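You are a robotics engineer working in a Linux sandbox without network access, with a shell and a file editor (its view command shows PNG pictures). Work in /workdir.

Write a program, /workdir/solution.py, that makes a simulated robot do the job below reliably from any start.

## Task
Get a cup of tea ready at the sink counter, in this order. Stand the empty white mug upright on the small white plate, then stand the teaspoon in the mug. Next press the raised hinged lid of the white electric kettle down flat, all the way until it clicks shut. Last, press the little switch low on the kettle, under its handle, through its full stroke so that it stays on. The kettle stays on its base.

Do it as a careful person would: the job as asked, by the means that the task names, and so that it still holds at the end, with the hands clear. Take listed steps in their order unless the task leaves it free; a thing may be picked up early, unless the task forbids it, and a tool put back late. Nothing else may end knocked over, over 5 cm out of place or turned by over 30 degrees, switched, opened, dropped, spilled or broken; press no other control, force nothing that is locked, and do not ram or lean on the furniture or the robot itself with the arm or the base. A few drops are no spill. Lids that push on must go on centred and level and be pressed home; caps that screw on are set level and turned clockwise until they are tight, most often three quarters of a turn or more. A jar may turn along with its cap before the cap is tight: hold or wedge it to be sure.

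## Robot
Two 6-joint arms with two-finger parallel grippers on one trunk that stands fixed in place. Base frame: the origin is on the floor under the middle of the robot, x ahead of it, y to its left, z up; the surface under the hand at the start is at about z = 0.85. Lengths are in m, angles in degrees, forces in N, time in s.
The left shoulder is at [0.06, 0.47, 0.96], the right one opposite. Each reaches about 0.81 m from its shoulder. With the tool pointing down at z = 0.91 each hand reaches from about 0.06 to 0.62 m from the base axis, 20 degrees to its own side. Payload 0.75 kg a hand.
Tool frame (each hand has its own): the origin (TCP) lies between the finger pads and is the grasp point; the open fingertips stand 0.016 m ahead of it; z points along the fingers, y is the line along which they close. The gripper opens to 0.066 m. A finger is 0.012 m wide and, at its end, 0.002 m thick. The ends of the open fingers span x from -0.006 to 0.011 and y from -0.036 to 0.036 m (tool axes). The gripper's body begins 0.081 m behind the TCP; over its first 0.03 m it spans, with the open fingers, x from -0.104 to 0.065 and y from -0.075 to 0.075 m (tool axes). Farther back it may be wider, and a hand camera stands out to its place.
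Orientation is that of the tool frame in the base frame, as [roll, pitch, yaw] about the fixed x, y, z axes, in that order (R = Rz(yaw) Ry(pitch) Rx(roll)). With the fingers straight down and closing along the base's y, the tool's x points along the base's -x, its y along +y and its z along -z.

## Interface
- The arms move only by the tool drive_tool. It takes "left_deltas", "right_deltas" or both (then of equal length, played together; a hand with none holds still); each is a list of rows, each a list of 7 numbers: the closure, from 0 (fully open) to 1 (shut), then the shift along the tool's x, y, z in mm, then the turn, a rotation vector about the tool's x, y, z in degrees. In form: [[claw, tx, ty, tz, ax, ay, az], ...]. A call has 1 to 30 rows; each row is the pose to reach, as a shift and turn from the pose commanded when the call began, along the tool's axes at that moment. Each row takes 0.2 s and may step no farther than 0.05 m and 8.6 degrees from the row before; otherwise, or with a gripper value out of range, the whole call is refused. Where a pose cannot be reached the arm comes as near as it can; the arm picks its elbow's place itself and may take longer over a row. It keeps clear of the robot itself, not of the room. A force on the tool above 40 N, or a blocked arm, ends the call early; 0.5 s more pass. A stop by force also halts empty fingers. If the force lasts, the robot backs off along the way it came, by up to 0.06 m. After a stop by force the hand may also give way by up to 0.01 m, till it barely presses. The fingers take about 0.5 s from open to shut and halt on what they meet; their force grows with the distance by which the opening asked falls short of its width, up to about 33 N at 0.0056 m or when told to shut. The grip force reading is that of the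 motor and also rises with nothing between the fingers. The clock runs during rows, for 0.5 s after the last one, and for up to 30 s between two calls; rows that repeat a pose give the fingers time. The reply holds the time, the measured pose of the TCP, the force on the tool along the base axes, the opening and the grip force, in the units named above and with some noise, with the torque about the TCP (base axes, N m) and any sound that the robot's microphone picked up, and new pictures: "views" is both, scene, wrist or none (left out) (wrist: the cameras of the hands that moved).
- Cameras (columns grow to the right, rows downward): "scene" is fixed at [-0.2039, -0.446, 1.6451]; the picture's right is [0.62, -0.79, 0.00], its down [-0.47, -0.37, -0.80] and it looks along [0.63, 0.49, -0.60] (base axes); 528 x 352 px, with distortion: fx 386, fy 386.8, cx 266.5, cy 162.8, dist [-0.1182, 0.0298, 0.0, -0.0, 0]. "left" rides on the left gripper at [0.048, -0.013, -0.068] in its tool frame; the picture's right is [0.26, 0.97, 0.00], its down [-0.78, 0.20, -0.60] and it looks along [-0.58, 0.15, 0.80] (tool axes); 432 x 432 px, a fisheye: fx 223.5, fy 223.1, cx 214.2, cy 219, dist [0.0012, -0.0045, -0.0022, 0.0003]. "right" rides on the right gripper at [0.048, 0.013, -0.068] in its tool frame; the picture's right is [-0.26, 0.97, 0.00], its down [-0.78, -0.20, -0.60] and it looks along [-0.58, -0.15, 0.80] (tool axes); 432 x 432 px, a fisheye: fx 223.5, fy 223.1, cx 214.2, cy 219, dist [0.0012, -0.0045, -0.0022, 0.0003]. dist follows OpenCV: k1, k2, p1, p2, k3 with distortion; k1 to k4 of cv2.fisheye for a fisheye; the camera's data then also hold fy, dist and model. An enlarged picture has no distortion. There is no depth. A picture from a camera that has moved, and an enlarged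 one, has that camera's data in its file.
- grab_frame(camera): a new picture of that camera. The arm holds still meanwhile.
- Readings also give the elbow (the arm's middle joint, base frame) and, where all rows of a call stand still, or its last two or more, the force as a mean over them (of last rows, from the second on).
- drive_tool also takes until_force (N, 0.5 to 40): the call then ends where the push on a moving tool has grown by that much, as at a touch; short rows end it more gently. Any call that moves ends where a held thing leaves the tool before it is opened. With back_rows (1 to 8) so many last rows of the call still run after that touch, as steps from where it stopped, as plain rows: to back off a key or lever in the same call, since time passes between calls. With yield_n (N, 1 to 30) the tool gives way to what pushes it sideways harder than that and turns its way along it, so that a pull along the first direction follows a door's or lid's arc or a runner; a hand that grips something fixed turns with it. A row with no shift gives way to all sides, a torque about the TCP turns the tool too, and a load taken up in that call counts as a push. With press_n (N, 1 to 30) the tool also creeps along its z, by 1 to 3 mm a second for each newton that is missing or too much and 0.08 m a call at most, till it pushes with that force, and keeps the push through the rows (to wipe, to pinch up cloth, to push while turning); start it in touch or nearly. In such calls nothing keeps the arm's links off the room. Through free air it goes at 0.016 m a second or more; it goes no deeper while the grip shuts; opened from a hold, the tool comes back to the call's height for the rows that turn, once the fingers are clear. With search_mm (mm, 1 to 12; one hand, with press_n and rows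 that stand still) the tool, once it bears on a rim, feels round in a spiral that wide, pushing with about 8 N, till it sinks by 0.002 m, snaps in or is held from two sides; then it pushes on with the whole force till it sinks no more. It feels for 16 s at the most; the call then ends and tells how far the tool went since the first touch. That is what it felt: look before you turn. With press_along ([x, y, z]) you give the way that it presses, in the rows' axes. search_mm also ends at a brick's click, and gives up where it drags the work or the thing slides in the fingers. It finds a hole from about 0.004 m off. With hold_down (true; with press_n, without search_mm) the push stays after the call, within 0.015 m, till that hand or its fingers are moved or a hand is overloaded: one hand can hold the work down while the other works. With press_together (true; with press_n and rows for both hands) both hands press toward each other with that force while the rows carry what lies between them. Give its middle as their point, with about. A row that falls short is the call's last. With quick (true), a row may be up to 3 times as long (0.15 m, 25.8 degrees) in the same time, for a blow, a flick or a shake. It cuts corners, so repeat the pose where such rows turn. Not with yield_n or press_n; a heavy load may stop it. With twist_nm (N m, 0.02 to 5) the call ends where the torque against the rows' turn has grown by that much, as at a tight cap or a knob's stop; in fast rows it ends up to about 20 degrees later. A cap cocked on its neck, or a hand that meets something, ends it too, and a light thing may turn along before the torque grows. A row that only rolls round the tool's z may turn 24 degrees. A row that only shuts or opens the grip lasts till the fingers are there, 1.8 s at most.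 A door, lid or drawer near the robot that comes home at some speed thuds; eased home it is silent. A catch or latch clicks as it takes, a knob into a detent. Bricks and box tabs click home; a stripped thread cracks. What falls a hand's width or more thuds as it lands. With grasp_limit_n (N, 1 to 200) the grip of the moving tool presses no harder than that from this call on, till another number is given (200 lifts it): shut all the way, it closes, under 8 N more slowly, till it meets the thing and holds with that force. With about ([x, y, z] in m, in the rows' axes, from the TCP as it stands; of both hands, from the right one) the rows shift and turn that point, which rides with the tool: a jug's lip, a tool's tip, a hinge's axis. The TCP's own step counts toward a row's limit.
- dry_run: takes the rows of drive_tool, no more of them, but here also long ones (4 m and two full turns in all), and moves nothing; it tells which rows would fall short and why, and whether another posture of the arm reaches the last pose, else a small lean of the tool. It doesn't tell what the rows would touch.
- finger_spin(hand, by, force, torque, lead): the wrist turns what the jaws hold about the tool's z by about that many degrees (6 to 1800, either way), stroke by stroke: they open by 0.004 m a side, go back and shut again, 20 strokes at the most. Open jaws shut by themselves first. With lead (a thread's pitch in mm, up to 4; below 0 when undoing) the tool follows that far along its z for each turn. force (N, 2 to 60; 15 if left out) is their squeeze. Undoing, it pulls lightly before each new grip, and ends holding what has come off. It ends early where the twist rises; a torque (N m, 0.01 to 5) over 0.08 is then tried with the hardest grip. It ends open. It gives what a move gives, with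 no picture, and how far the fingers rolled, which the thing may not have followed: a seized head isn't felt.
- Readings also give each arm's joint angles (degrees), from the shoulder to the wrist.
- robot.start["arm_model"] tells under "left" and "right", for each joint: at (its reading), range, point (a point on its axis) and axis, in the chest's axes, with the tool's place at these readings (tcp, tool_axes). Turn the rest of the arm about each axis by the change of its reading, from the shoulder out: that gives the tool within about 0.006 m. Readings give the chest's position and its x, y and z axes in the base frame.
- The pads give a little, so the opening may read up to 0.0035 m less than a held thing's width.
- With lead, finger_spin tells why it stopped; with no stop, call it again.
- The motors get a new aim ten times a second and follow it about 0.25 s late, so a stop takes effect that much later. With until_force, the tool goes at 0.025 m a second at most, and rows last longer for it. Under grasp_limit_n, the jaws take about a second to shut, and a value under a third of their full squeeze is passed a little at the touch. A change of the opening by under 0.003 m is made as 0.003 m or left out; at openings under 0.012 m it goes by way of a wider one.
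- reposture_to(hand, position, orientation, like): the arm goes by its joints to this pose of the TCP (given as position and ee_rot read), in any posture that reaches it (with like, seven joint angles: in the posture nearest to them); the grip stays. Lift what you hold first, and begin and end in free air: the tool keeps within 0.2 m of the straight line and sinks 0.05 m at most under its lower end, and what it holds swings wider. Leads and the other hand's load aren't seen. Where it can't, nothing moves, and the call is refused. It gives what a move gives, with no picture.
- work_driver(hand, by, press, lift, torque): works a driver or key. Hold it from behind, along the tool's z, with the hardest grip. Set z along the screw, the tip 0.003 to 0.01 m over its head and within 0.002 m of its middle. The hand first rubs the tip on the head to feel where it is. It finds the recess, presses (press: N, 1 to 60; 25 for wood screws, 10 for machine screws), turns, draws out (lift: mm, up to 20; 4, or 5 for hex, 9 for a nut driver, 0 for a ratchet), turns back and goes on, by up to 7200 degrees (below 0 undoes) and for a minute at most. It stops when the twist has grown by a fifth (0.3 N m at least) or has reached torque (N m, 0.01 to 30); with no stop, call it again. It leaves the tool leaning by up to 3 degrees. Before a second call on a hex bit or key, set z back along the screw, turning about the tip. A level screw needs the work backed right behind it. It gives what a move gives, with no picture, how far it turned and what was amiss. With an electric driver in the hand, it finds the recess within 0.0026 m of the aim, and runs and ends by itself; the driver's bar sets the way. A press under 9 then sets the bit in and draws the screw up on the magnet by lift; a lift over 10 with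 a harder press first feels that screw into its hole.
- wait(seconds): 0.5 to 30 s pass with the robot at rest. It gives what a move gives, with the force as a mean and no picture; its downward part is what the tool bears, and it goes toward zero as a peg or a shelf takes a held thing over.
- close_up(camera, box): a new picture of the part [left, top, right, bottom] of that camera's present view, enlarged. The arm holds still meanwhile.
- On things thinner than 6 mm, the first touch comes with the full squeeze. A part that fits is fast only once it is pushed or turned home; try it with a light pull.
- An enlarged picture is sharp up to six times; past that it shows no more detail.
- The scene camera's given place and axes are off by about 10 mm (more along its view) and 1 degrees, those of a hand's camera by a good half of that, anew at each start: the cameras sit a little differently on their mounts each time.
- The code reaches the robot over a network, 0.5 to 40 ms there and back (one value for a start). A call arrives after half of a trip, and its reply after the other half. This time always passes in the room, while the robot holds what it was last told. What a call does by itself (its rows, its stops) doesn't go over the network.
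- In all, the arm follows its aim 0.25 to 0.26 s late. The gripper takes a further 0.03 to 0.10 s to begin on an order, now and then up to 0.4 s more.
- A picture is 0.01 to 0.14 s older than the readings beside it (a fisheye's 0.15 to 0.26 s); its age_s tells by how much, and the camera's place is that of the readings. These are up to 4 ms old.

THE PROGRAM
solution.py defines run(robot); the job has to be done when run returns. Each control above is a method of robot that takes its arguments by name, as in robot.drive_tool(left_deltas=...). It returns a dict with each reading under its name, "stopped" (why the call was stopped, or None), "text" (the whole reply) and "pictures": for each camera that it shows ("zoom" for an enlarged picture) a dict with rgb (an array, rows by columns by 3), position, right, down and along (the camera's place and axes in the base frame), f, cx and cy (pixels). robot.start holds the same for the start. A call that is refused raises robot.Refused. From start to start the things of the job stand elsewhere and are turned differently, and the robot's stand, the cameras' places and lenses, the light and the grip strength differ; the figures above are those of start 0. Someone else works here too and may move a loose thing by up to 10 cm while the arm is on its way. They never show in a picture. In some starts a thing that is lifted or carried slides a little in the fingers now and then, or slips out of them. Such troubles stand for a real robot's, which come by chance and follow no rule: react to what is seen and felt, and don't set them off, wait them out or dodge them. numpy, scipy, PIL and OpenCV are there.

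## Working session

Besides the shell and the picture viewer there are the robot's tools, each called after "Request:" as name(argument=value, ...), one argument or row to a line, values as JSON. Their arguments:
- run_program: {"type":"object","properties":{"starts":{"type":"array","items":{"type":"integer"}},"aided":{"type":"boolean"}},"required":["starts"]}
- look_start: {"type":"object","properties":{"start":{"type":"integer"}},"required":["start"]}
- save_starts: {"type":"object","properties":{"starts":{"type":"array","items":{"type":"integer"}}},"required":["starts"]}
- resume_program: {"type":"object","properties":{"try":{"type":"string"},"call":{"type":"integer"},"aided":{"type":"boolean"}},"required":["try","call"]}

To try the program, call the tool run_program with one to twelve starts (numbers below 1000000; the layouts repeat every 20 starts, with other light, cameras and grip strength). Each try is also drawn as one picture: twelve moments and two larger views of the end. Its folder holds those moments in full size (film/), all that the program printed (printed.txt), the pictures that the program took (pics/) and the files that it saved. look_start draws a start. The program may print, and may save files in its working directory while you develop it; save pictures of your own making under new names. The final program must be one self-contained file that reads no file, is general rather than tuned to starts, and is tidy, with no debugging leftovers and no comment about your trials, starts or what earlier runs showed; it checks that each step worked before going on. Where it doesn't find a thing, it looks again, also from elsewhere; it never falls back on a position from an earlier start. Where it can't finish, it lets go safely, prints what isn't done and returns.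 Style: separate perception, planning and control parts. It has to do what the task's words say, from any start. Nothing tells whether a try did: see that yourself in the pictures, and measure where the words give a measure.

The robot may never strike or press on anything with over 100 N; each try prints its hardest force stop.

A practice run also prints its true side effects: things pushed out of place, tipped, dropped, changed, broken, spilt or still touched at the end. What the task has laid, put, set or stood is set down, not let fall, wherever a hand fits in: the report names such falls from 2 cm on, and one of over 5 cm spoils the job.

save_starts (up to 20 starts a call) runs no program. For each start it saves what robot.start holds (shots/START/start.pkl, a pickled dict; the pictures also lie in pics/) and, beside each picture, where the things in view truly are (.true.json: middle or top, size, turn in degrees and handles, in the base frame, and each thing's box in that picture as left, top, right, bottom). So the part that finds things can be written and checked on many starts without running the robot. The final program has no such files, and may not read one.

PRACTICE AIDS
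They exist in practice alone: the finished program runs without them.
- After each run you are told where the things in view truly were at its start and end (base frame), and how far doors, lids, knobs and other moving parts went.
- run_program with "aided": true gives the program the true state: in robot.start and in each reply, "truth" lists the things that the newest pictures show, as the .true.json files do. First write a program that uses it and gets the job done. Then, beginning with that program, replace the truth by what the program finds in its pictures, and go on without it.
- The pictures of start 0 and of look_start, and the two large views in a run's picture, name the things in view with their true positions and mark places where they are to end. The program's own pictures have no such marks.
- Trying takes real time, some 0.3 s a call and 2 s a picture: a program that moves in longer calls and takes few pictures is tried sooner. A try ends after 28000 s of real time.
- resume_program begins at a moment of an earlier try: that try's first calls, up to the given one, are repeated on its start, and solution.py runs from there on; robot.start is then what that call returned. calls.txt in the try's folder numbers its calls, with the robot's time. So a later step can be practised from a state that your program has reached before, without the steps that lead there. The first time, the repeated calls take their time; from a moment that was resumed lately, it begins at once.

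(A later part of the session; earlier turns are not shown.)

View /workdir/view/s8.png

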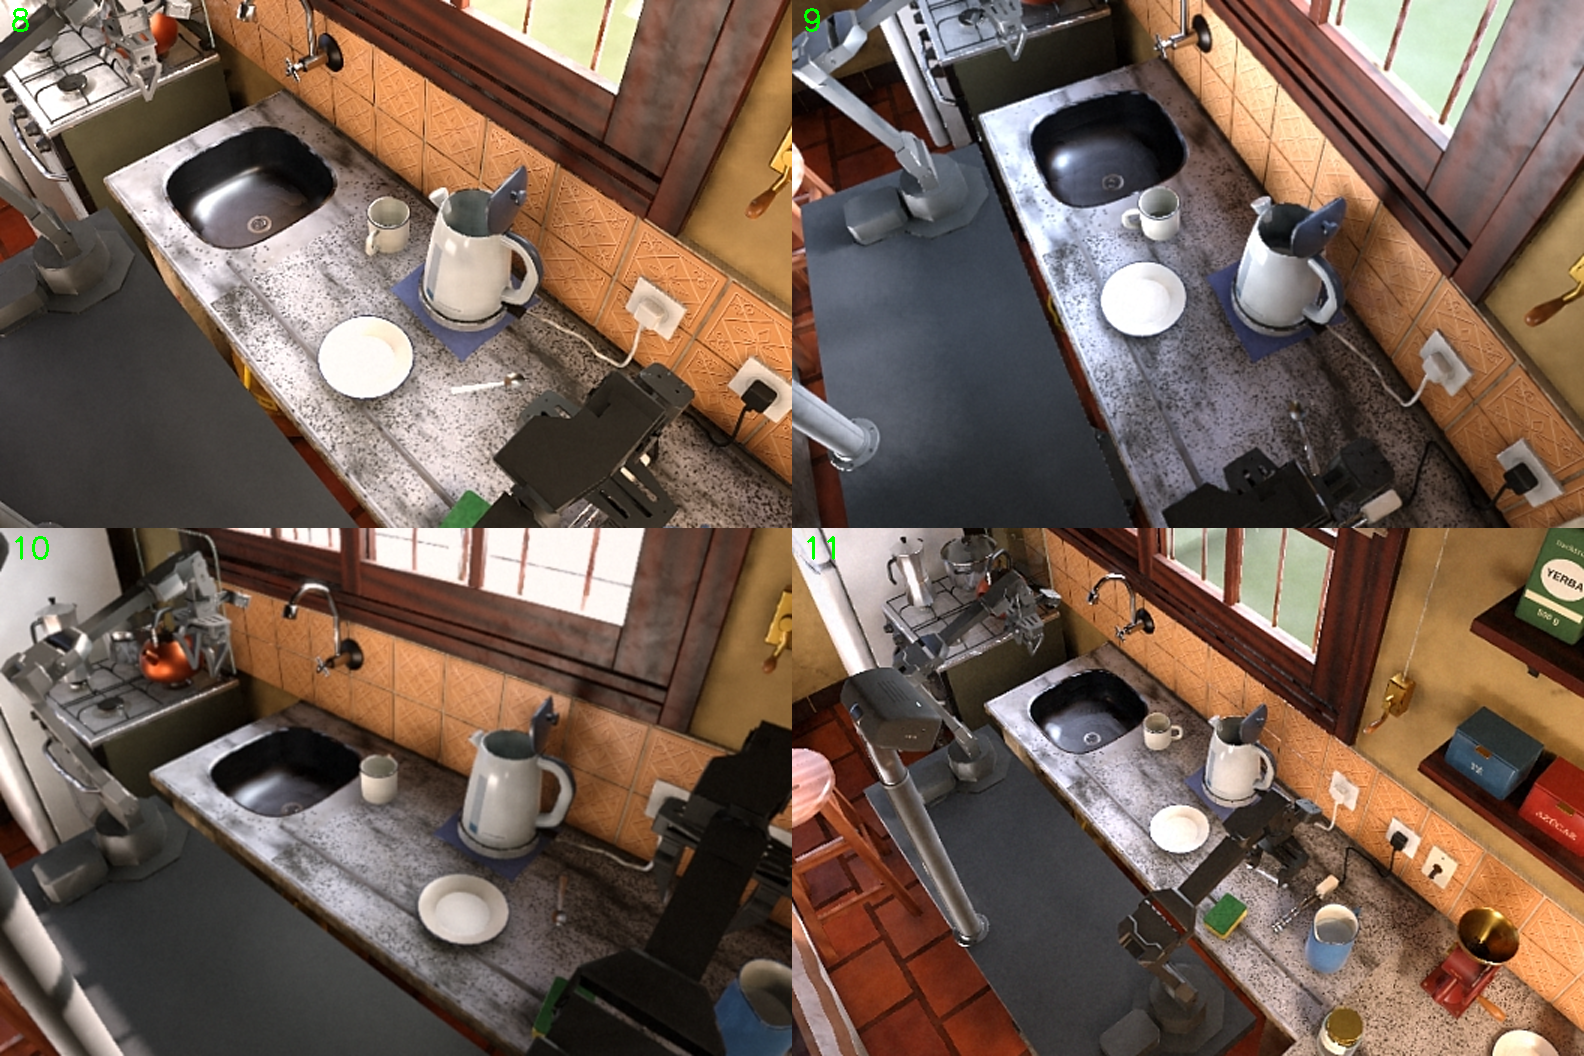

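View /workdir/view/s16.png

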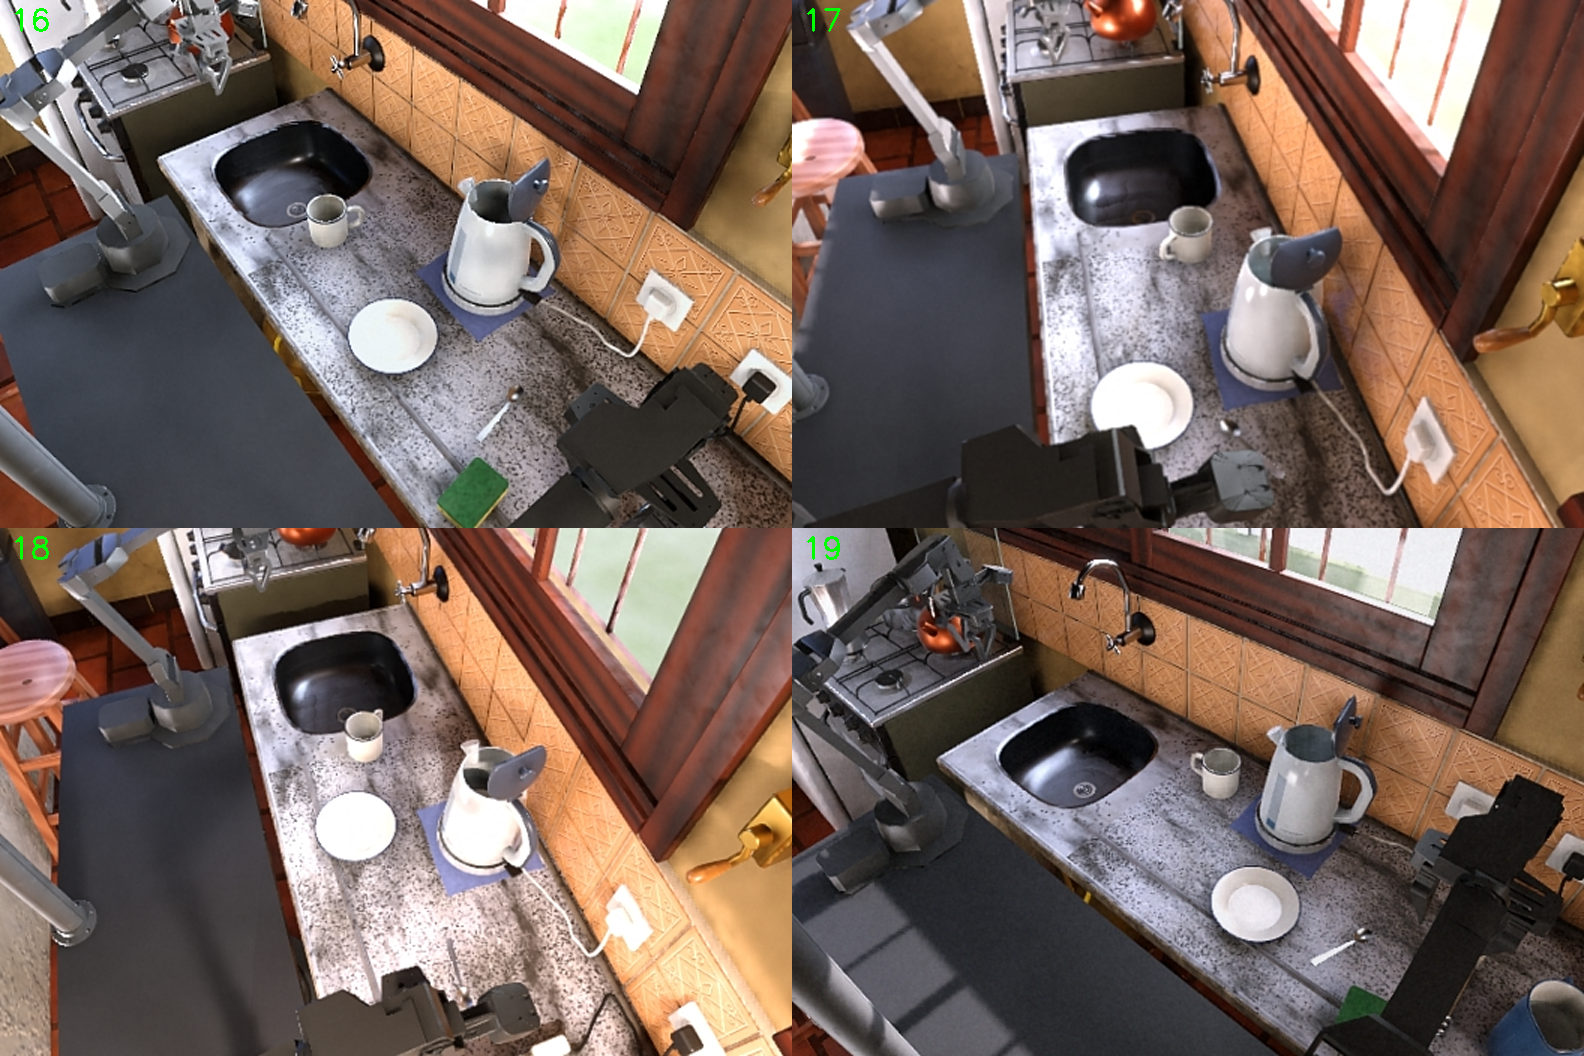

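```bash
cd /workdir; python3 -c "
import pickle, json, numpy as np
for i in range(20):
    d=pickle.load(open(f'shots/{i}/start.pkl','rb'))
    s=d['pictures']['scene'];r=d['pictures']['right'];l=d['pictures']['left']
    print(i,d['left_position'],d['right_position'],d['right_ee_rot'],d['chest position'],s['f'],s['dist'][:2],s['rgb'].shape,r['f'],r['cx'],r['cy'],r['rgb'].shape,l['f'],r['model'],r['position'])
"
```

```text
0 [0.3007, 0.4702, 1.1579] [0.3007, -0.4701, 1.1585] [179.9, -0.3, 179.8] [0.0002, -0.0, 0.96] 386.0 [-0.1182  0.0298] (352, 528, 3) 223.5 214.2 219.0 (432, 432, 3) 223.5 fisheye [ 0.2526 -0.4572  1.226 ]
1 [0.3005, 0.4702, 1.1579] [0.3005, -0.4707, 1.1583] [-179.9, -0.4, -179.9] [-0.0002, -0.0002, 0.9599] 374.4 [-0.1182  0.0298] (352, 528, 3) 223.5 214.2 219.0 (432, 432, 3) 223.5 fisheye [ 0.2511 -0.4582  1.2237]
2 [0.3003, 0.4698, 1.1579] [0.3003, -0.4699, 1.1584] [-179.9, -0.4, 179.8] [-0.0, -0.0, 0.9601] 450.8 [-0.1182  0.0298] (352, 528, 3) 223.5 214.2 219.0 (432, 432, 3) 223.5 fisheye [ 0.2532 -0.456   1.2248]
3 [0.3003, 0.47, 1.1581] [0.3003, -0.4703, 1.1581] [-179.9, -0.4, -179.8] [-0.0001, -0.0001, 0.9599] 444.2 [-0.1182  0.0298] (352, 528, 3) 223.5 214.2 219.0 (432, 432, 3) 223.5 fisheye [ 0.254  -0.4566  1.2257]
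4 [0.3005, 0.4698, 1.158] [0.3001, -0.4696, 1.1582] [179.9, -0.4, 179.9] [-0.0, -0.0001, 0.9599] 450.8 [-0.1182  0.0298] (352, 528, 3) 223.5 214.2 219.0 (432, 432, 3) 223.5 fisheye [ 0.2536 -0.4566  1.226 ]
5 [0.3004, 0.4702, 1.1585] [0.3007, -0.4701, 1.1581] [-179.9, -0.4, 179.9] [0.0002, 0.0001, 0.9601] 450.8 [-0.1182  0.0298] (352, 528, 3) 223.5 214.2 219.0 (432, 432, 3) 223.5 fisheye [ 0.2529 -0.4566  1.2259]
6 [0.3007, 0.47, 1.1575] [0.3004, -0.4693, 1.1584] [179.9, -0.3, 179.9] [0.0, -0.0001, 0.9601] 381.6 [-0.1182  0.0298] (352, 528, 3) 223.5 214.2 219.0 (432, 432, 3) 223.5 fisheye [ 0.2545 -0.4572  1.2259]
7 [0.3007, 0.4704, 1.1581] [0.3005, -0.4708, 1.1582] [-179.9, -0.4, 180.0] [0.0001, -0.0001, 0.9601] 394.7 [-0.1182  0.0298] (352, 528, 3) 223.5 214.2 219.0 (432, 432, 3) 223.5 fisheye [ 0.2543 -0.4584  1.2258]
8 [0.3004, 0.4705, 1.1581] [0.3007, -0.4699, 1.1585] [-179.9, -0.3, -179.9] [-0.0001, -0.0, 0.9601] 421.2 [-0.1182  0.0298] (352, 528, 3) 223.5 214.2 219.0 (432, 432, 3) 223.5 fisheye [ 0.2524 -0.4577  1.226 ]
9 [0.3001, 0.4704, 1.1579] [0.3005, -0.4698, 1.158] [179.9, -0.4, 179.9] [0.0, 0.0001, 0.9599] 402.9 [-0.1182  0.0298] (352, 528, 3) 223.5 214.2 219.0 (432, 432, 3) 223.5 fisheye [ 0.2534 -0.4561  1.2258]
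10 [0.3002, 0.4703, 1.1579] [0.3005, -0.4704, 1.1584] [-180.0, -0.4, 180.0] [0.0001, -0.0, 0.9602] 361.8 [-0.1182  0.0298] (352, 528, 3) 223.5 214.2 219.0 (432, 432, 3) 223.5 fisheye [ 0.2534 -0.4588  1.226 ]
11 [0.3005, 0.4699, 1.1584] [0.3005, -0.4697, 1.1589] [179.9, -0.3, 179.8] [0.0, -0.0, 0.9601] 450.8 [-0.1182  0.0298] (352, 528, 3) 223.5 214.2 219.0 (432, 432, 3) 223.5 fisheye [ 0.2531 -0.4571  1.2249]
12 [0.3007, 0.4702, 1.1579] [0.3005, -0.47, 1.1581] [-180.0, -0.4, 179.8] [0.0001, 0.0, 0.96] 403.8 [-0.1182  0.0298] (352, 528, 3) 223.5 214.2 219.0 (432, 432, 3) 223.5 fisheye [ 0.2541 -0.4579  1.2259]
13 [0.3006, 0.4699, 1.1578] [0.3004, -0.4701, 1.1586] [-179.9, -0.3, -179.8] [0.0001, -0.0001, 0.9601] 356.0 [-0.1182  0.0298] (352, 528, 3) 223.5 214.2 219.0 (432, 432, 3) 223.5 fisheye [ 0.2539 -0.4582  1.226 ]
14 [0.3001, 0.4699, 1.1583] [0.3004, -0.4695, 1.158] [179.9, -0.5, -179.8] [-0.0, 0.0001, 0.9599] 432.2 [-0.1182  0.0298] (352, 528, 3) 223.5 214.2 219.0 (432, 432, 3) 223.5 fisheye [ 0.2534 -0.4581  1.2255]
15 [0.3005, 0.4699, 1.1579] [0.3006, -0.4704, 1.1585] [-179.9, -0.3, -179.8] [-0.0001, -0.0, 0.9599] 385.4 [-0.1182  0.0298] (352, 528, 3) 223.5 214.2 219.0 (432, 432, 3) 223.5 fisheye [ 0.2531 -0.4586  1.226 ]
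16 [0.2999, 0.4702, 1.158] [0.3004, -0.4702, 1.1584] [-179.9, -0.4, -179.9] [0.0001, 0.0001, 0.9602] 400.3 [-0.1182  0.0298] (352, 528, 3) 223.5 214.2 219.0 (432, 432, 3) 223.5 fisheye [ 0.2533 -0.4587  1.226 ]
17 [0.3007, 0.4703, 1.158] [0.3004, -0.4702, 1.1584] [-179.9, -0.3, -179.8] [-0.0001, 0.0002, 0.9602] 428.2 [-0.1182  0.0298] (352, 528, 3) 223.5 214.2 219.0 (432, 432, 3) 223.5 fisheye [ 0.2526 -0.4569  1.226 ]
18 [0.3004, 0.4705, 1.1583] [0.3005, -0.4698, 1.1585] [179.9, -0.3, -179.9] [-0.0, -0.0, 0.96] 383.1 [-0.1182  0.0298] (352, 528, 3) 223.5 214.2 219.0 (432, 432, 3) 223.5 fisheye [ 0.2522 -0.4566  1.2258]
19 [0.3003, 0.4706, 1.1578] [0.3005, -0.4698, 1.1582] [180.0, -0.4, 179.8] [0.0001, -0.0, 0.96] 372.2 [-0.1182  0.0298] (352, 528, 3) 223.5 214.2 219.0 (432, 432, 3) 223.5 fisheye [ 0.254  -0.4564  1.226 ]
```

```bash
cd /workdir; cat > dev/base.py <<'EOF'
import pickle
import numpy as np
import cv2
from scipy.spatial.transform import Rotation as Rot

def unit(v):
    v = np.asarray(v, float); return v / np.linalg.norm(v)

def tool_frame(z, xhint):
    z = unit(z); x = unit(np.asarray(xhint, float) - z * np.dot(xhint, z))
    return np.column_stack([x, np.cross(z, x), z])

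def tilted(heading, tilt, roll=0):
    h, t = np.radians([heading, tilt])
    z = np.array([np.cos(h) * np.sin(t), np.sin(h) * np.sin(t), -np.cos(t)])
    x = np.array([-np.cos(h) * np.cos(t), -np.sin(h) * np.cos(t), -np.sin(t)])
    return np.column_stack([x, np.cross(z, x), z]) @ Rot.from_euler('z', roll, degrees=True).as_matrix()

class H:
    def __init__(s, robot):
        s.r = robot; s.last = robot.start; s.claw = {'left': 0., 'right': 0.}; s.log = []
    def pose(s, h):
        return np.array(s.last[h + '_position']), Rot.from_euler('xyz', s.last[h + '_ee_rot'], degrees=True).as_matrix()
    def rec(s, tag, rep):
        s.log.append((tag, rep))
        if 'left_position' in rep or 'right_position' in rep: s.last = {**s.last, **rep}
        return rep
    def move(s, h, p, R=None, claw=None, step=0.04, astep=7.5, tag='move', **kw):
        p0, R0 = s.pose(h)
        if R is None: R = R0
        if claw is not None: s.claw[h] = claw
        d = R0.T @ (np.asarray(p) - p0); w = Rot.from_matrix(R0.T @ R).as_rotvec(degrees=True)
        n = int(max(1, np.ceil(np.linalg.norm(d) / step), np.ceil(np.linalg.norm(w) / astep)))
        rows = [[s.claw[h], *(d * 1000 * k / n), *(w * k / n)] for k in range(1, n + 1)]
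        rep = s.rec(tag, s.r.drive_tool(**{h + '_deltas': rows}, **kw))
        p1, R1 = s.pose(h)
        print(tag, h, 't', rep['time'], 'err', np.round((p1 - p) * 1000, 1), np.round(Rot.from_matrix(R1 @ R.T).as_rotvec(degrees=True), 1), 'F', rep.get(h + '_wrist_force'), 'w', rep.get(h + '_gripper_width'), rep['stopped'])
        return rep
    def grab(s, cam, tag='grab'):
        return s.rec(tag, s.r.grab_frame(camera=cam))
    def zoom(s, cam, box, tag='zoom'):
        return s.rec(tag, s.r.close_up(camera=cam, box=[int(b) for b in box]))
    def save(s):
        pickle.dump((s.r.start, s.log), open('log.pkl', 'wb'))

def project(pic, P):
    A = np.array([pic['right'], pic['down'], pic['along']])
    q = (np.atleast_2d(P) - pic['position']) @ A.T
    r = np.hypot(q[:, 0], q[:, 1]); m = pic.get('model'); d = pic.get('dist')
    if m == 'fisheye':
        t = np.arctan2(r, q[:, 2]); k = t * (1 + d[0] * t**2 + d[1] * t**4 + d[2] * t**6 + d[3] * t**8) / np.maximum(r, 1e-9)
    elif m == 'radial':
        r2 = (r / q[:, 2])**2; k = (1 + d[0] * r2 + d[1] * r2**2) / q[:, 2]
    else: k = 1 / q[:, 2]
    return np.column_stack([pic['cx'] + pic['f'] * k * q[:, 0], pic['cy'] + pic.get('fy', pic['f']) * k * q[:, 1]])

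def box_at(pic, P, half):
    u, v = project(pic, P)[0]; h, w = pic['rgb'].shape[:2]
    u = np.clip(u, half, w - half); v = np.clip(v, half, h - half)
    return [u - half, v - half, u + half, v + half]
EOF
cat > dev/e1.py <<'EOF'
def run(robot):
    h = H(robot)
    T = {t['name']: t for t in robot.start['truth']}
    print(list(T))
    sc = robot.start['pictures']['scene']
    sw = np.array(T['kettle switch']['handles'][0]); piv = np.array(T['kettle lid']['pivot'])
    r = h.zoom('scene', box_at(sc, piv - [0, -0.03, 0.07], 70)); print(r['text']); print(r.keys()); print({k: (v if k != 'rgb' else v.shape) for k, v in r['pictures']['zoom'].items()})
    h.zoom('scene', box_at(sc, T['white mug']['centre'], 35))
    h.zoom('scene', box_at(sc, T['teaspoon']['centre'], 35))
    h.zoom('scene', box_at(sc, T['small enamel plate']['centre'], 44))
    r = h.move('right', [0.42, -0.33, 1.0], tilted(20, 0)); print(r['text'])
    r = h.grab('right'); print(r['text']); pic = r['pictures']['right']
    r = h.zoom('right', box_at(pic, T['teaspoon']['centre'], 70)); print({k: (v if k != 'rgb' else v.shape) for k, v in r['pictures']['zoom'].items()})
    h.grab('scene')
    h.move('right', [0.47, -0.27, 0.95], tilted(30, 45))
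    pic = h.grab('right')['pictures']['right']
    h.zoom('right', box_at(pic, sw, 60))
    h.grab('scene')
    h.move('right', [0.47, -0.27, 0.95], tilted(30, 45), claw=1)
    pic = h.grab('right')['pictures']['right']
    h.zoom('right', box_at(pic, h.pose('right')[0], 60))
    h.move('right', [0.47, -0.27, 1.12], tilted(30, 45))
    h.grab('right')
    m = np.array(T['white mug']['centre'])
    h.move('left', m + [-0.04, 0.04, 0.12], tilted(-45, 35))
    pic = h.grab('left')['pictures']['left']
    h.zoom('left', box_at(pic, m, 70))
    sc = h.grab('scene')['pictures']['scene']
    p, R = h.pose('left')
    h.zoom('scene', box_at(sc, p - R[:, 2] * 0.08, 70))
    p, R = h.pose('right')
    h.zoom('scene', box_at(sc, p - R[:, 2] * 0.08, 90))
    h.save()
EOF
cat dev/base.py dev/e1.py > solution.py
```

```text
(no output)
```

Request:
run_program(
  starts=[0],
  aided=true,
)

```text
start 0: the program ran to its end; ended at 10 s after 23 calls; force stops 0; side effects: none; picture: runs/002_start0/film.png
truly, at the start (base frame, m): white mug middle [0.47, 0.12, 0.889], turned -60.0 degrees; small enamel plate middle [0.354, -0.099, 0.86], turned -104.0 degrees; teaspoon middle [0.464, -0.325, 0.853], turned 132.0 degrees; grounds mug top [0.461, 0.136, 0.856], turned -60.0 degrees; kettle lid middle [0.593, -0.125, 1.119], turned to 82.0 degrees (shut 0.0, open 82.0); kettle switch middle [0.602, -0.177, 0.889], turned to 0.0 degrees (shut 0.0, open 14.0); water jug middle [0.416, -0.6, 0.925], turned 0.0 degrees; sponge middle [0.281, -0.379, 0.87]; sink tap middle [0.603, 0.46, 1.053], turned to 0.0 degrees (shut 0.0, open 120.0); immersion heater middle [0.448, -0.48, 0.867], turned 180.0 degrees; coffee bean jar lid middle [0.26, -0.76, 0.964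], turned -90.0 degrees; coffee bean jar middle [0.26, -0.76, 0.909], turned -90.0 degrees; sink blind winder middle [0.652, -0.426, 1.344], turned to 0.0 degrees (shut 0.0, open 1440.0); immersion heater plug middle [0.688, -0.55, 1.0], turned -90.0 degrees; kettle base plug middle [0.688, -0.36, 1.0], turned -90.0 degrees; immersion heater switch middle [0.67, -0.66, 0.993], turned to -0.0 degrees (shut 0.0, open 55.0)
truly, at the end (base frame, m): white mug middle [0.47, 0.12, 0.889], turned -60.0 degrees; small enamel plate middle [0.354, -0.099, 0.86], turned -104.0 degrees; teaspoon middle [0.464, -0.325, 0.853], turned 132.0 degrees; grounds mug top [0.461, 0.136, 0.856], turned -60.0 degrees; kettle lid middle [0.593, -0.125, 1.119], turned to 82.0 degrees (shut 0.0, open 82.0); kettle switch middle [0.602, -0.177, 0.889], turned to 0.0 degrees (shut 0.0, open 14.0); kettle base plug middle [0.688, -0.36, 1.0], turned -90.0 degrees; electric kettle middle [0.589, -0.105, 0.966], turned -80.0 degrees; kettle base cord middle [0.659, -0.288, 0.876]; immersion heater middle [0.448, -0.48, 0.867], turned 180.0 degrees; kettle base middle [0.582, -0.074, 0.862], turned -80.0 degrees; sponge middle [0.281, -0.379, 0.87]; blue cloth middle [0.58, -0.075, 0.851], its own corners [[0.477, -0.175, 0.851], [0.674, -0.18, 0.851], [0.68, 0.018, 0.853], [0.483, 0.024, 0.851]], 100% lying open; sink blind winder middle [0.652, -0.426, 1.344], turned to 0.0 degrees (shut 0.0, open 1440.0); sink tap middle [0.603, 0.46, 1.053], turned to 0.0 degrees (shut 0.0, open 120.0); immersion heater plug middle [0.688, -0.55, 1.0], turned -90.0 degrees
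truly, parts that move: kettle lid turns from 0 (shut) to 82 (open) degrees: 82 at the start, 82 to 82 on the way, 82 at the end; kettle switch turns from 0 (shut) to 14 (open) degrees: 0 at the start, 0 to 0 on the way, 0 at the end; sink tap turns from 0 (shut) to 120 (open) degrees: 0 at the start, 0 to 0 on the way, 0 at the end; sink blind winder turns from 0 (shut) to 1440 (open) degrees: 0 at the start, 0 to 0 on the way, 0 at the end; immersion heater switch turns from 0 (shut) to 55 (open) degrees: -0 at the start, -0 to -0 on the way, -0 at the end
['white mug', 'small enamel plate', 'teaspoon', 'grounds mug', 'kettle lid', 'kettle switch', 'water jug', 'sponge', 'sink tap', 'immersion heater', 'coffee bean jar lid', 'coffee bean jar', 'sink blind winder', 'immersion heater plug', 'kettle base plug', 'immersion heater switch']
2.48 times; it has an f, cx and cy of its own
dict_keys(['stopped', 'text', '2.48 times; it has an f, cx and cy of its own', 'truth', 'pictures'])
{'position': array([-0.2039, -0.446 ,  1.6451]), 'right': array([ 0.6158, -0.7879,  0.    ]), 'down': array([-0.473 , -0.3697, -0.7997]), 'along': array([ 0.6301,  0.4925, -0.6003]), 'f': 957.2, 'cx': 62.4, 'cy': 163.8, 'age_s': 0.048, 'rgb': (354, 528, 3)}
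move right t 2.1 err [-3.4 -1.1 -1.3] [-0.5  0.5 -0.6] F [-10.8, -4.5, -2.4] w 0.066 None
time: 2.1
left_position: [0.3007, 0.4702, 1.1579]
left_ee_rot: [-179.9, -0.4, -180.0]
left_wrist_force: [1.1, 1.1, 0.8]
left_wrist_torque: [0.05, 0.08, 0.0]
left_gripper_width: 0.066
left_grip_force: 0.0
left_joint angles: [-0.1, -19.2, 0.0, 90.8, 0.1, 108.8, -0.2]
left_elbow: [0.017, 0.4699, 1.2627]
right_position: [0.4166, -0.3311, 0.9987]
right_ee_rot: [-179.7, -0.6, -160.6]
right_wrist_force: [-10.8, -4.5, -2.4]
right_wrist_torque: [-0.06, 0.36, -0.06]
right_gripper_width: 0.066
right_grip_force: 0.1
right_joint angles: [21.4, 5.8, 0.0, 94.5, -0.3, 80.3, 2.0]
right_elbow: [0.1441, -0.4372, 1.2519]
right joints allow a turn about the tool's z of: [170.0, -170.0]
chest position: [0.0002, -0.0, 0.96]
chest axes: [[1.0, 0.0, 0.0], [0.0, 1.0, 0.0], [0.0, 0.0, 1.0]]
taken
{'position': array([ 0.3676, -0.334 ,  1.0658]), 'right': array([-0.0814,  0.9966, -0.0075]), 'down': array([0.8055, 0.0703, 0.5885]), 'along': array([ 0.5871,  0.0418, -0.8084]), 'f': 602.7, 'cx': 209.8, 'cy': 361.7, 'age_s': 0.187, 'rgb': (432, 432, 3)}
move right t 4.2 err [4.2 1.4 3.8] [ 0.1 -0.4  1. ] F [2.8, 0.0, 5.0] w 0.066 None
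move right t 5.6 err [-0.2  0.2 -3. ] [ 0.   0.1 -0.4] F [6.8, 1.1, 3.7] w 0.0 None
move right t 7.2 err [  0.4   2.7 -13.8] [-0.5  1.3  0.3] F [1.1, 1.8, -7.0] w 0.0 None
move left t 9.8 err [-1.3  6.2 -2.5] [1.1 0.4 0.2] F [-10.0, 8.5, -2.5] w 0.066 None
```

```bash
cd /workdir; ls -R runs/002_start0; cat runs/002_start0/calls.txt | cut -c1-150; cat > dev/mont.py <<'EOF'
import sys, cv2, numpy as np
def mont(ims, out, cols=3, h=432, labels=None):
    t=[]
    for i,im in enumerate(ims):
        if isinstance(im,str): lab=im.split('/')[-1]; im=cv2.imread(im)
        else: lab=labels[i] if labels else str(i)
        if im.ndim==2: im=cv2.cvtColor(im,cv2.COLOR_GRAY2BGR)
        s=h/im.shape[0]; im=cv2.resize(im,None,fx=s,fy=s,interpolation=cv2.INTER_AREA if s<1 else cv2.INTER_CUBIC)
        im=im.copy(); cv2.putText(im,str(lab),(4,14),0,0.45,(0,255,0),1); t.append(im)
    rows=[np.hstack(t[i:i+cols]) for i in range(0,len(t),cols)]
    W=max(r.shape[1] for r in rows)
    cv2.imwrite(out,np.vstack([np.pad(r,((0,0),(0,W-r.shape[1]),(0,0))) for r in rows]))
if __name__=='__main__':
    mont(sys.argv[4:],sys.argv[1],int(sys.argv[2]),int(sys.argv[3]))
EOF
```

```text
runs/002_start0:
calls.txt
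film
film.png
log.pkl
pics
printed.txt
solution.py

runs/002_start0/film:
00_0s.png
01_0s.png
02_2s.png
03_2s.png
04_4s.png
05_4s.png
06_10s.png
07_10s.png
08_10s.png
09_10s.png
10_10s.png
11_10s.png

runs/002_start0/pics:
000_left.json
000_left.png
000_right.json
000_right.png
000_scene.json
000_scene.png
001_zoom.json
001_zoom.png
002_zoom.json
002_zoom.png
003_zoom.json
003_zoom.png
004_zoom.json
004_zoom.png
006_right.json
006_right.png
007_zoom.json
007_zoom.png
008_scene.json
008_scene.png
010_right.json
010_right.png
011_zoom.json
011_zoom.png
012_scene.json
012_scene.png
014_right.json
014_right.png
015_zoom.json
015_zoom.png
017_right.json
017_right.png
020_left.json
020_left.png
021_zoom.json
021_zoom.png
022_scene.json
022_scene.png
023_zoom.json
023_zoom.png
024_zoom.json
024_zoom.png
1 0.0 s close_up
2 0.1 s close_up
3 0.1 s close_up
4 0.2 s close_up
5 2.1 s drive_tool
6 2.1 s grab_frame
7 2.2 s close_up
8 2.2 s grab_frame
9 4.2 s drive_tool
10 4.2 s grab_frame
11 4.2 s close_up
12 4.3 s grab_frame
13 5.6 s drive_tool
14 5.6 s grab_frame
15 5.6 s close_up
16 7.2 s drive_tool
17 7.2 s grab_frame
18 9.8 s drive_tool
19 9.8 s grab_frame
20 9.8 s close_up
21 9.9 s grab_frame
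22 9.9 s close_up
23 10.0 s close_up
```

```bash
cd /workdir/runs/002_start0/pics; python3 ../../../dev/mont.py ../../../view/a.png 3 354 001_zoom.png 002_zoom.png 003_zoom.png 004_zoom.png 023_zoom.png 024_zoom.png; python3 ../../../dev/mont.py ../../../view/b.png 4 400 006_right.png 007_zoom.png 010_right.png 011_zoom.png 014_right.png 015_zoom.png 017_right.png 020_left.png 021_zoom.png
```

```text
(no output)
```

View /workdir/view/a.png

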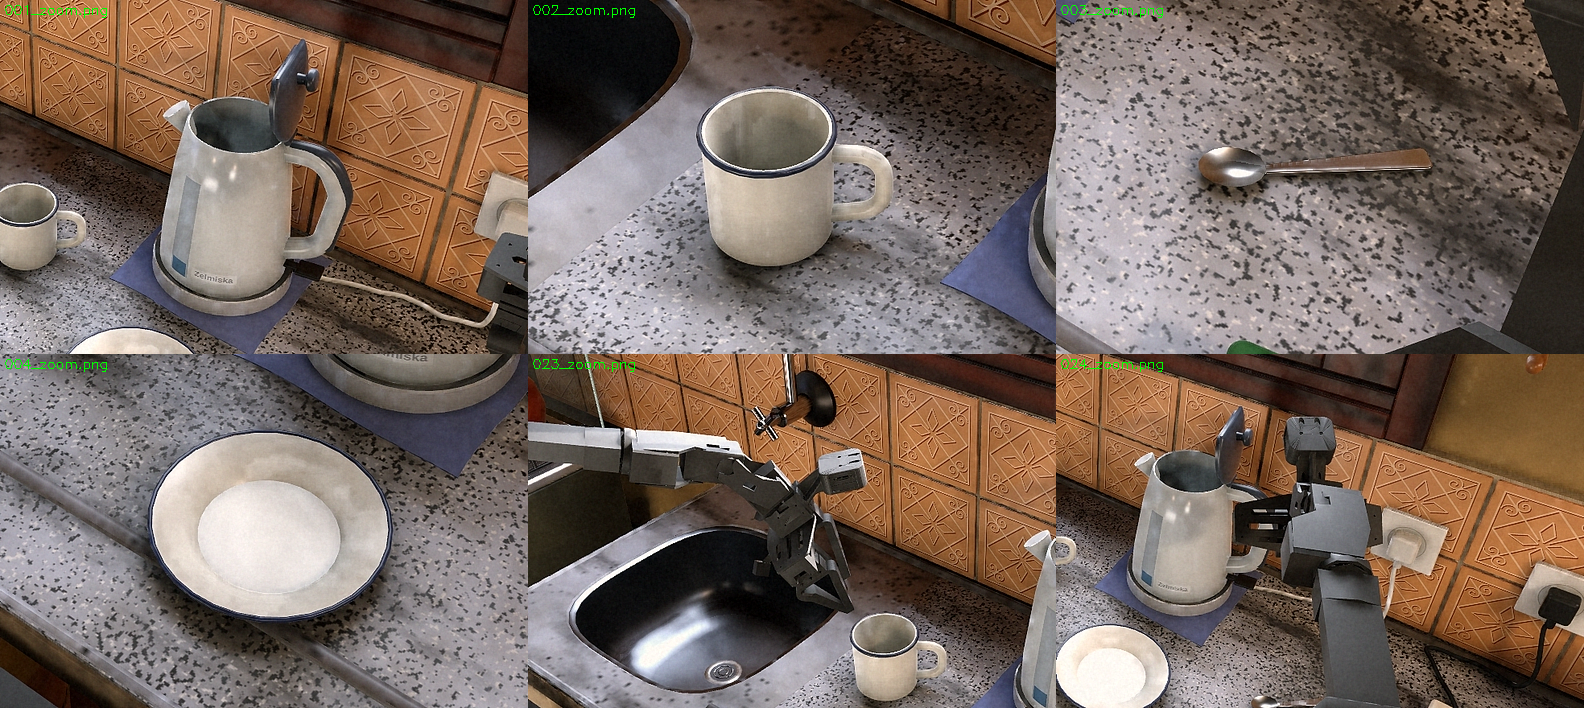

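View /workdir/view/b.png

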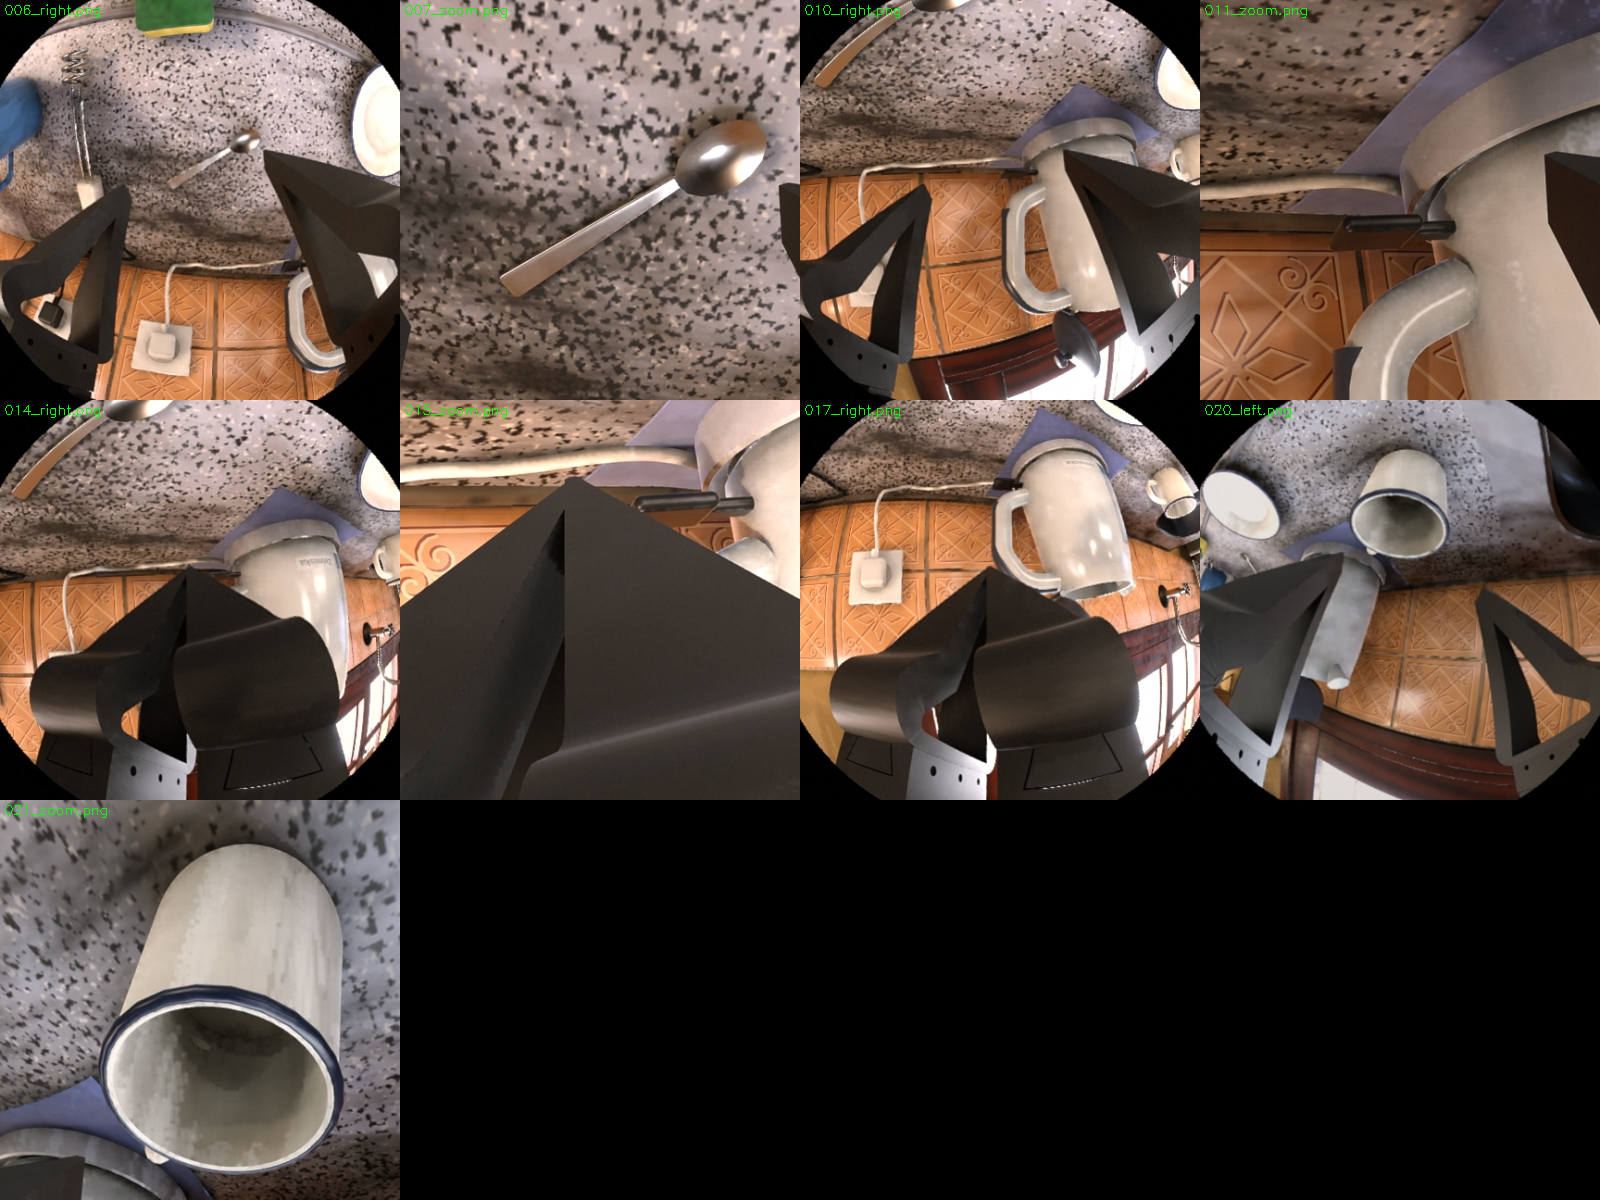

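```bash
cd /workdir; cat > dev/t1.py <<'EOF'
import sys; sys.path.insert(0,'dev')
from base import *; from mont import mont
ims=[]
for i in range(10):
    d=pickle.load(open(f'shots/{i}/start.pkl','rb'))
    for h in ('right',):
        pic=d['pictures'][h]; p=np.array(d[h+'_position']); R=Rot.from_euler('xyz',d[h+'_ee_rot'],degrees=True).as_matrix()
        A=np.array([pic['right'],pic['down'],pic['along']])
        print(i,h,np.round(R.T@(pic['position']-p)*1000,1),np.round(A@R,3).ravel())
        im=cv2.resize(pic['rgb'][110:290,90:350,::-1],None,fx=2,fy=2,interpolation=cv2.INTER_CUBIC)
        for x in (-.006,.006):
            for y in (-.033,.033):
                u=project(pic,p+R@[x,y,.016])[0]
                cv2.circle(im,(int((u[0]-90+.5)*2),int((u[1]-110+.5)*2)),2,(0,255,0),-1)
        ims.append(im)
mont(ims[:9],'view/a.png',3,300)
EOF
python3 dev/t1.py
```

```text
0 right [ 48.5  12.8 -67.2] [-0.255  0.967  0.001 -0.777 -0.204 -0.595 -0.575 -0.153  0.803]
1 right [ 49.8  12.5 -65.1] [-0.255  0.967  0.001 -0.775 -0.204 -0.598 -0.578 -0.153  0.802]
2 right [ 47.6  13.6 -66.1] [-0.254  0.967  0.    -0.776 -0.204 -0.596 -0.577 -0.152  0.803]
3 right [ 46.7  13.7 -67.3] [-0.257  0.966  0.001 -0.776 -0.205 -0.596 -0.576 -0.154  0.803]
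4 right [ 47.   13.  -67.5] [-0.256  0.967  0.001 -0.777 -0.205 -0.595 -0.575 -0.153  0.804]
5 right [ 48.3  13.3 -67.5] [-0.256  0.967 -0.001 -0.775 -0.206 -0.597 -0.578 -0.152  0.802]
6 right [ 46.3  12.1 -67.2] [-0.255  0.967  0.    -0.776 -0.204 -0.597 -0.577 -0.153  0.803]
7 right [ 46.7  12.3 -67.3] [-0.256  0.967  0.    -0.776 -0.205 -0.596 -0.576 -0.153  0.803]
8 right [ 48.6  12.2 -67.3] [-0.255  0.967 -0.002 -0.775 -0.206 -0.597 -0.578 -0.151  0.802]
9 right [ 47.6  13.7 -67.4] [-0.257  0.967  0.    -0.775 -0.206 -0.597 -0.577 -0.153  0.802]
```

View /workdir/view/a.png

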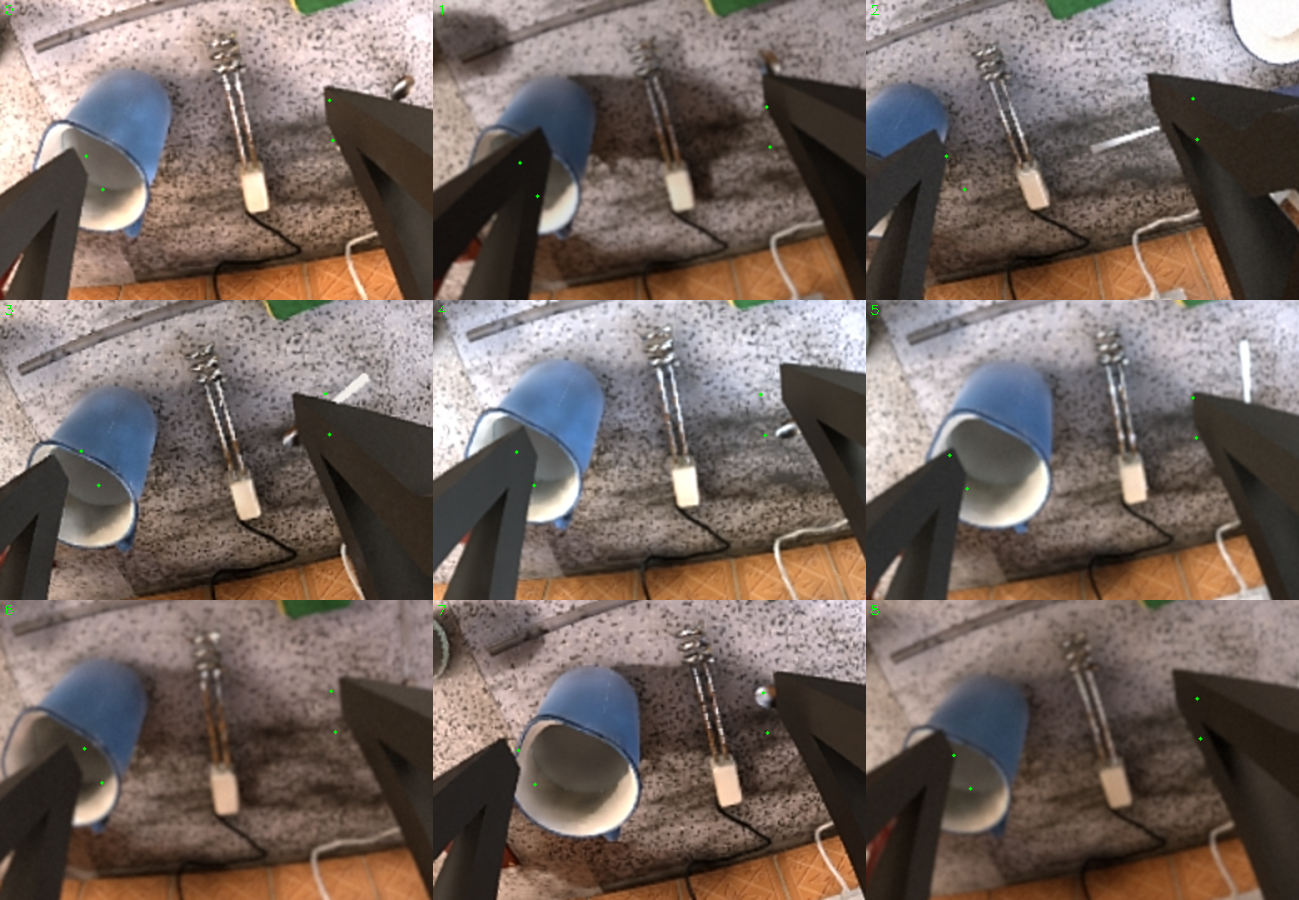

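```bash
cd /workdir; cat >> dev/base.py <<'EOF'

def rz(a): return Rot.from_euler('z', a, degrees=True).as_matrix()
def ry(a): return Rot.from_euler('y', a, degrees=True).as_matrix()
SH = {'left': np.array([0.06, 0.47, 0.96]), 'right': np.array([0.06, -0.47, 0.96])}
def ik(h, p, R):
    w = np.asarray(p) - 0.2 * R[:, 2] - SH[h]
    q1 = np.degrees(np.arctan2(w[1], w[0])); r = np.hypot(w[0], w[1]); d = np.hypot(r, w[2])
    a, b = np.hypot(0.06, 0.3), 0.3; off = np.degrees(np.arctan2(0.06, 0.3))
    c = (d * d - a * a - b * b) / (2 * a * b)
    if abs(c) > 1: return None
    e = np.arccos(c)
    q2 = np.degrees(np.arctan2(r, w[2]) - np.arctan2(b * np.sin(e), a + b * np.cos(e))) - off
    q4 = np.degrees(e) + off
    M = (rz(q1) @ ry(q2 + q4)).T @ R
    q5, q6, q7 = Rot.from_matrix(M).as_euler('ZYZ', degrees=True)
    return np.array([q1, q2, q4, q5, q6, q7])

def rays(pic, uv):
    uv = np.atleast_2d(uv).astype(float)
    x = (uv[:, 0] - pic['cx']) / pic['f']; y = (uv[:, 1] - pic['cy']) / pic.get('fy', pic['f'])
    rd = np.maximum(np.hypot(x, y), 1e-9); m = pic.get('model'); d = pic.get('dist')
    if m == 'fisheye':
        t = rd.copy()
        for _ in range(6): t = rd / (1 + d[0] * t**2 + d[1] * t**4 + d[2] * t**6 + d[3] * t**8)
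        q = np.column_stack([x / rd * np.sin(t), y / rd * np.sin(t), np.cos(t)])
    else:
        r = rd.copy()
        if m == 'radial':
            for _ in range(10): r = rd / (1 + d[0] * r**2 + d[1] * r**4)
        q = np.column_stack([x / rd * r, y / rd * r, np.ones_like(r)]); q /= np.linalg.norm(q, axis=1)[:, None]
    return q @ np.array([pic['right'], pic['down'], pic['along']])
EOF
cat > dev/e2.py <<'EOF'
def run(robot):
    h = H(robot)
    T = {t['name']: t for t in robot.start['truth']}
    sc = robot.start['pictures']['scene']
    piv = np.array(T['kettle lid']['pivot']); sw = np.array(T['kettle switch']['handles'][0])
    h.move('right', [0.25, -0.66, 1.16], tilted(-45, 0), views='none')
    h.move('right', [0.06, -0.72, 1.16], tilted(-90, 0), views='none')
    h.grab('scene', 'parked')
    for x, y in ((0.45, -0.3), (0.45, -0.05), (0.45, 0.2)):
        P = np.array([[x + a, y + b, 0.85] for a in (-.17, .17) for b in (-.14, .14)])
        u = project(sc, P); lo = np.maximum(u.min(0), 0); hi = np.minimum(u.max(0), [528, 352])
        h.zoom('scene', [*lo, *hi], 'tile')
    dist = np.linalg.norm(piv - sc['position'])
    h.zoom('scene', box_at(sc, piv - [0, -0.03, 0.07], 0.17 * sc['f'] / dist), 'kettle')
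    h.move('right', [0.25, -0.66, 1.16], tilted(-45, 0), views='none')
    h.move('right', [0.36, -0.40, 1.12], tilted(10, 0), views='none')
    for claw in (0, 0.33, 0.66):
        h.move('right', [0.42, -0.30, 1.0], tilted(20, 0), claw=claw, views='none')
        robot.wait(seconds=0.5)
        pic = h.grab('right', 'fing')['pictures']['right']
        h.zoom('right', [90, 100, 350, 360], 'fingzoom')
    h.move('right', [0.45, -0.28, 0.98], tilted(30, 25), claw=0, views='none'); h.grab('right', 'kv')
    h.move('right', [0.53, -0.25, 0.97], tilted(30, 30), claw=0, views='none'); h.grab('right', 'kv')
    h.move('right', [0.42, -0.28, 1.05], tilted(30, 40), claw=0, views='none'); h.grab('right', 'kv')
    h.move('right', [0.48, -0.26, 1.2], tilted(40, 35), claw=0, views='none'); h.grab('right', 'kv')
    h.move('right', [0.30, -0.50, 1.16], tilted(0, 0), claw=0, views='none')
    m = np.array(T['white mug']['centre'])
    for claw in (0, 0.33, 0.66):
        h.move('left', [0.36, 0.12, 1.03], tilted(-45, 0), claw=claw, views='none')
        robot.wait(seconds=0.5)
        pic = h.grab('left', 'fing')['pictures']['left']
        h.zoom('left', [90, 100, 350, 360], 'fingzoom')
    h.move('left', m + [-0.06, 0.04, 0.12], tilted(-45, 25), claw=0, views='none'); h.grab('left', 'mv')
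    h.move('left', [0.36, 0.0, 1.02], tilted(-55, 35), views='none'); h.grab('left', 'mv')
    h.save()
EOF
cat dev/base.py dev/e2.py > solution.py; python3 -c "
import sys; sys.path.insert(0,'dev')
from base import *
print(ik('right',[0.4166,-0.3311,0.9987],Rot.from_euler('xyz',[-179.7,-0.6,-160.6],degrees=True).as_matrix()))
print(ik('left',[0.36,0.0,1.02],tilted(-55,35)), ik('left',[0.36,0.12,1.03],tilted(-45,0)),ik('right',[0.48,-0.26,1.2],tilted(40,35)))
"
```

```text
[21.4271058   5.73760958 94.595725   -0.28264936 80.2770172   2.07475412]
[-58.08424402  17.27238282  81.32091814   2.43951388  46.47165276
  -4.20792727] [-4.93987054e+01  2.04733955e+01  6.76286338e+01  1.98784668e-15
  9.18979707e+01 -4.39870535e+00] [ 22.30721629   3.69900001  65.1339959   10.2790912   77.65528612
 -16.8649254 ]
```

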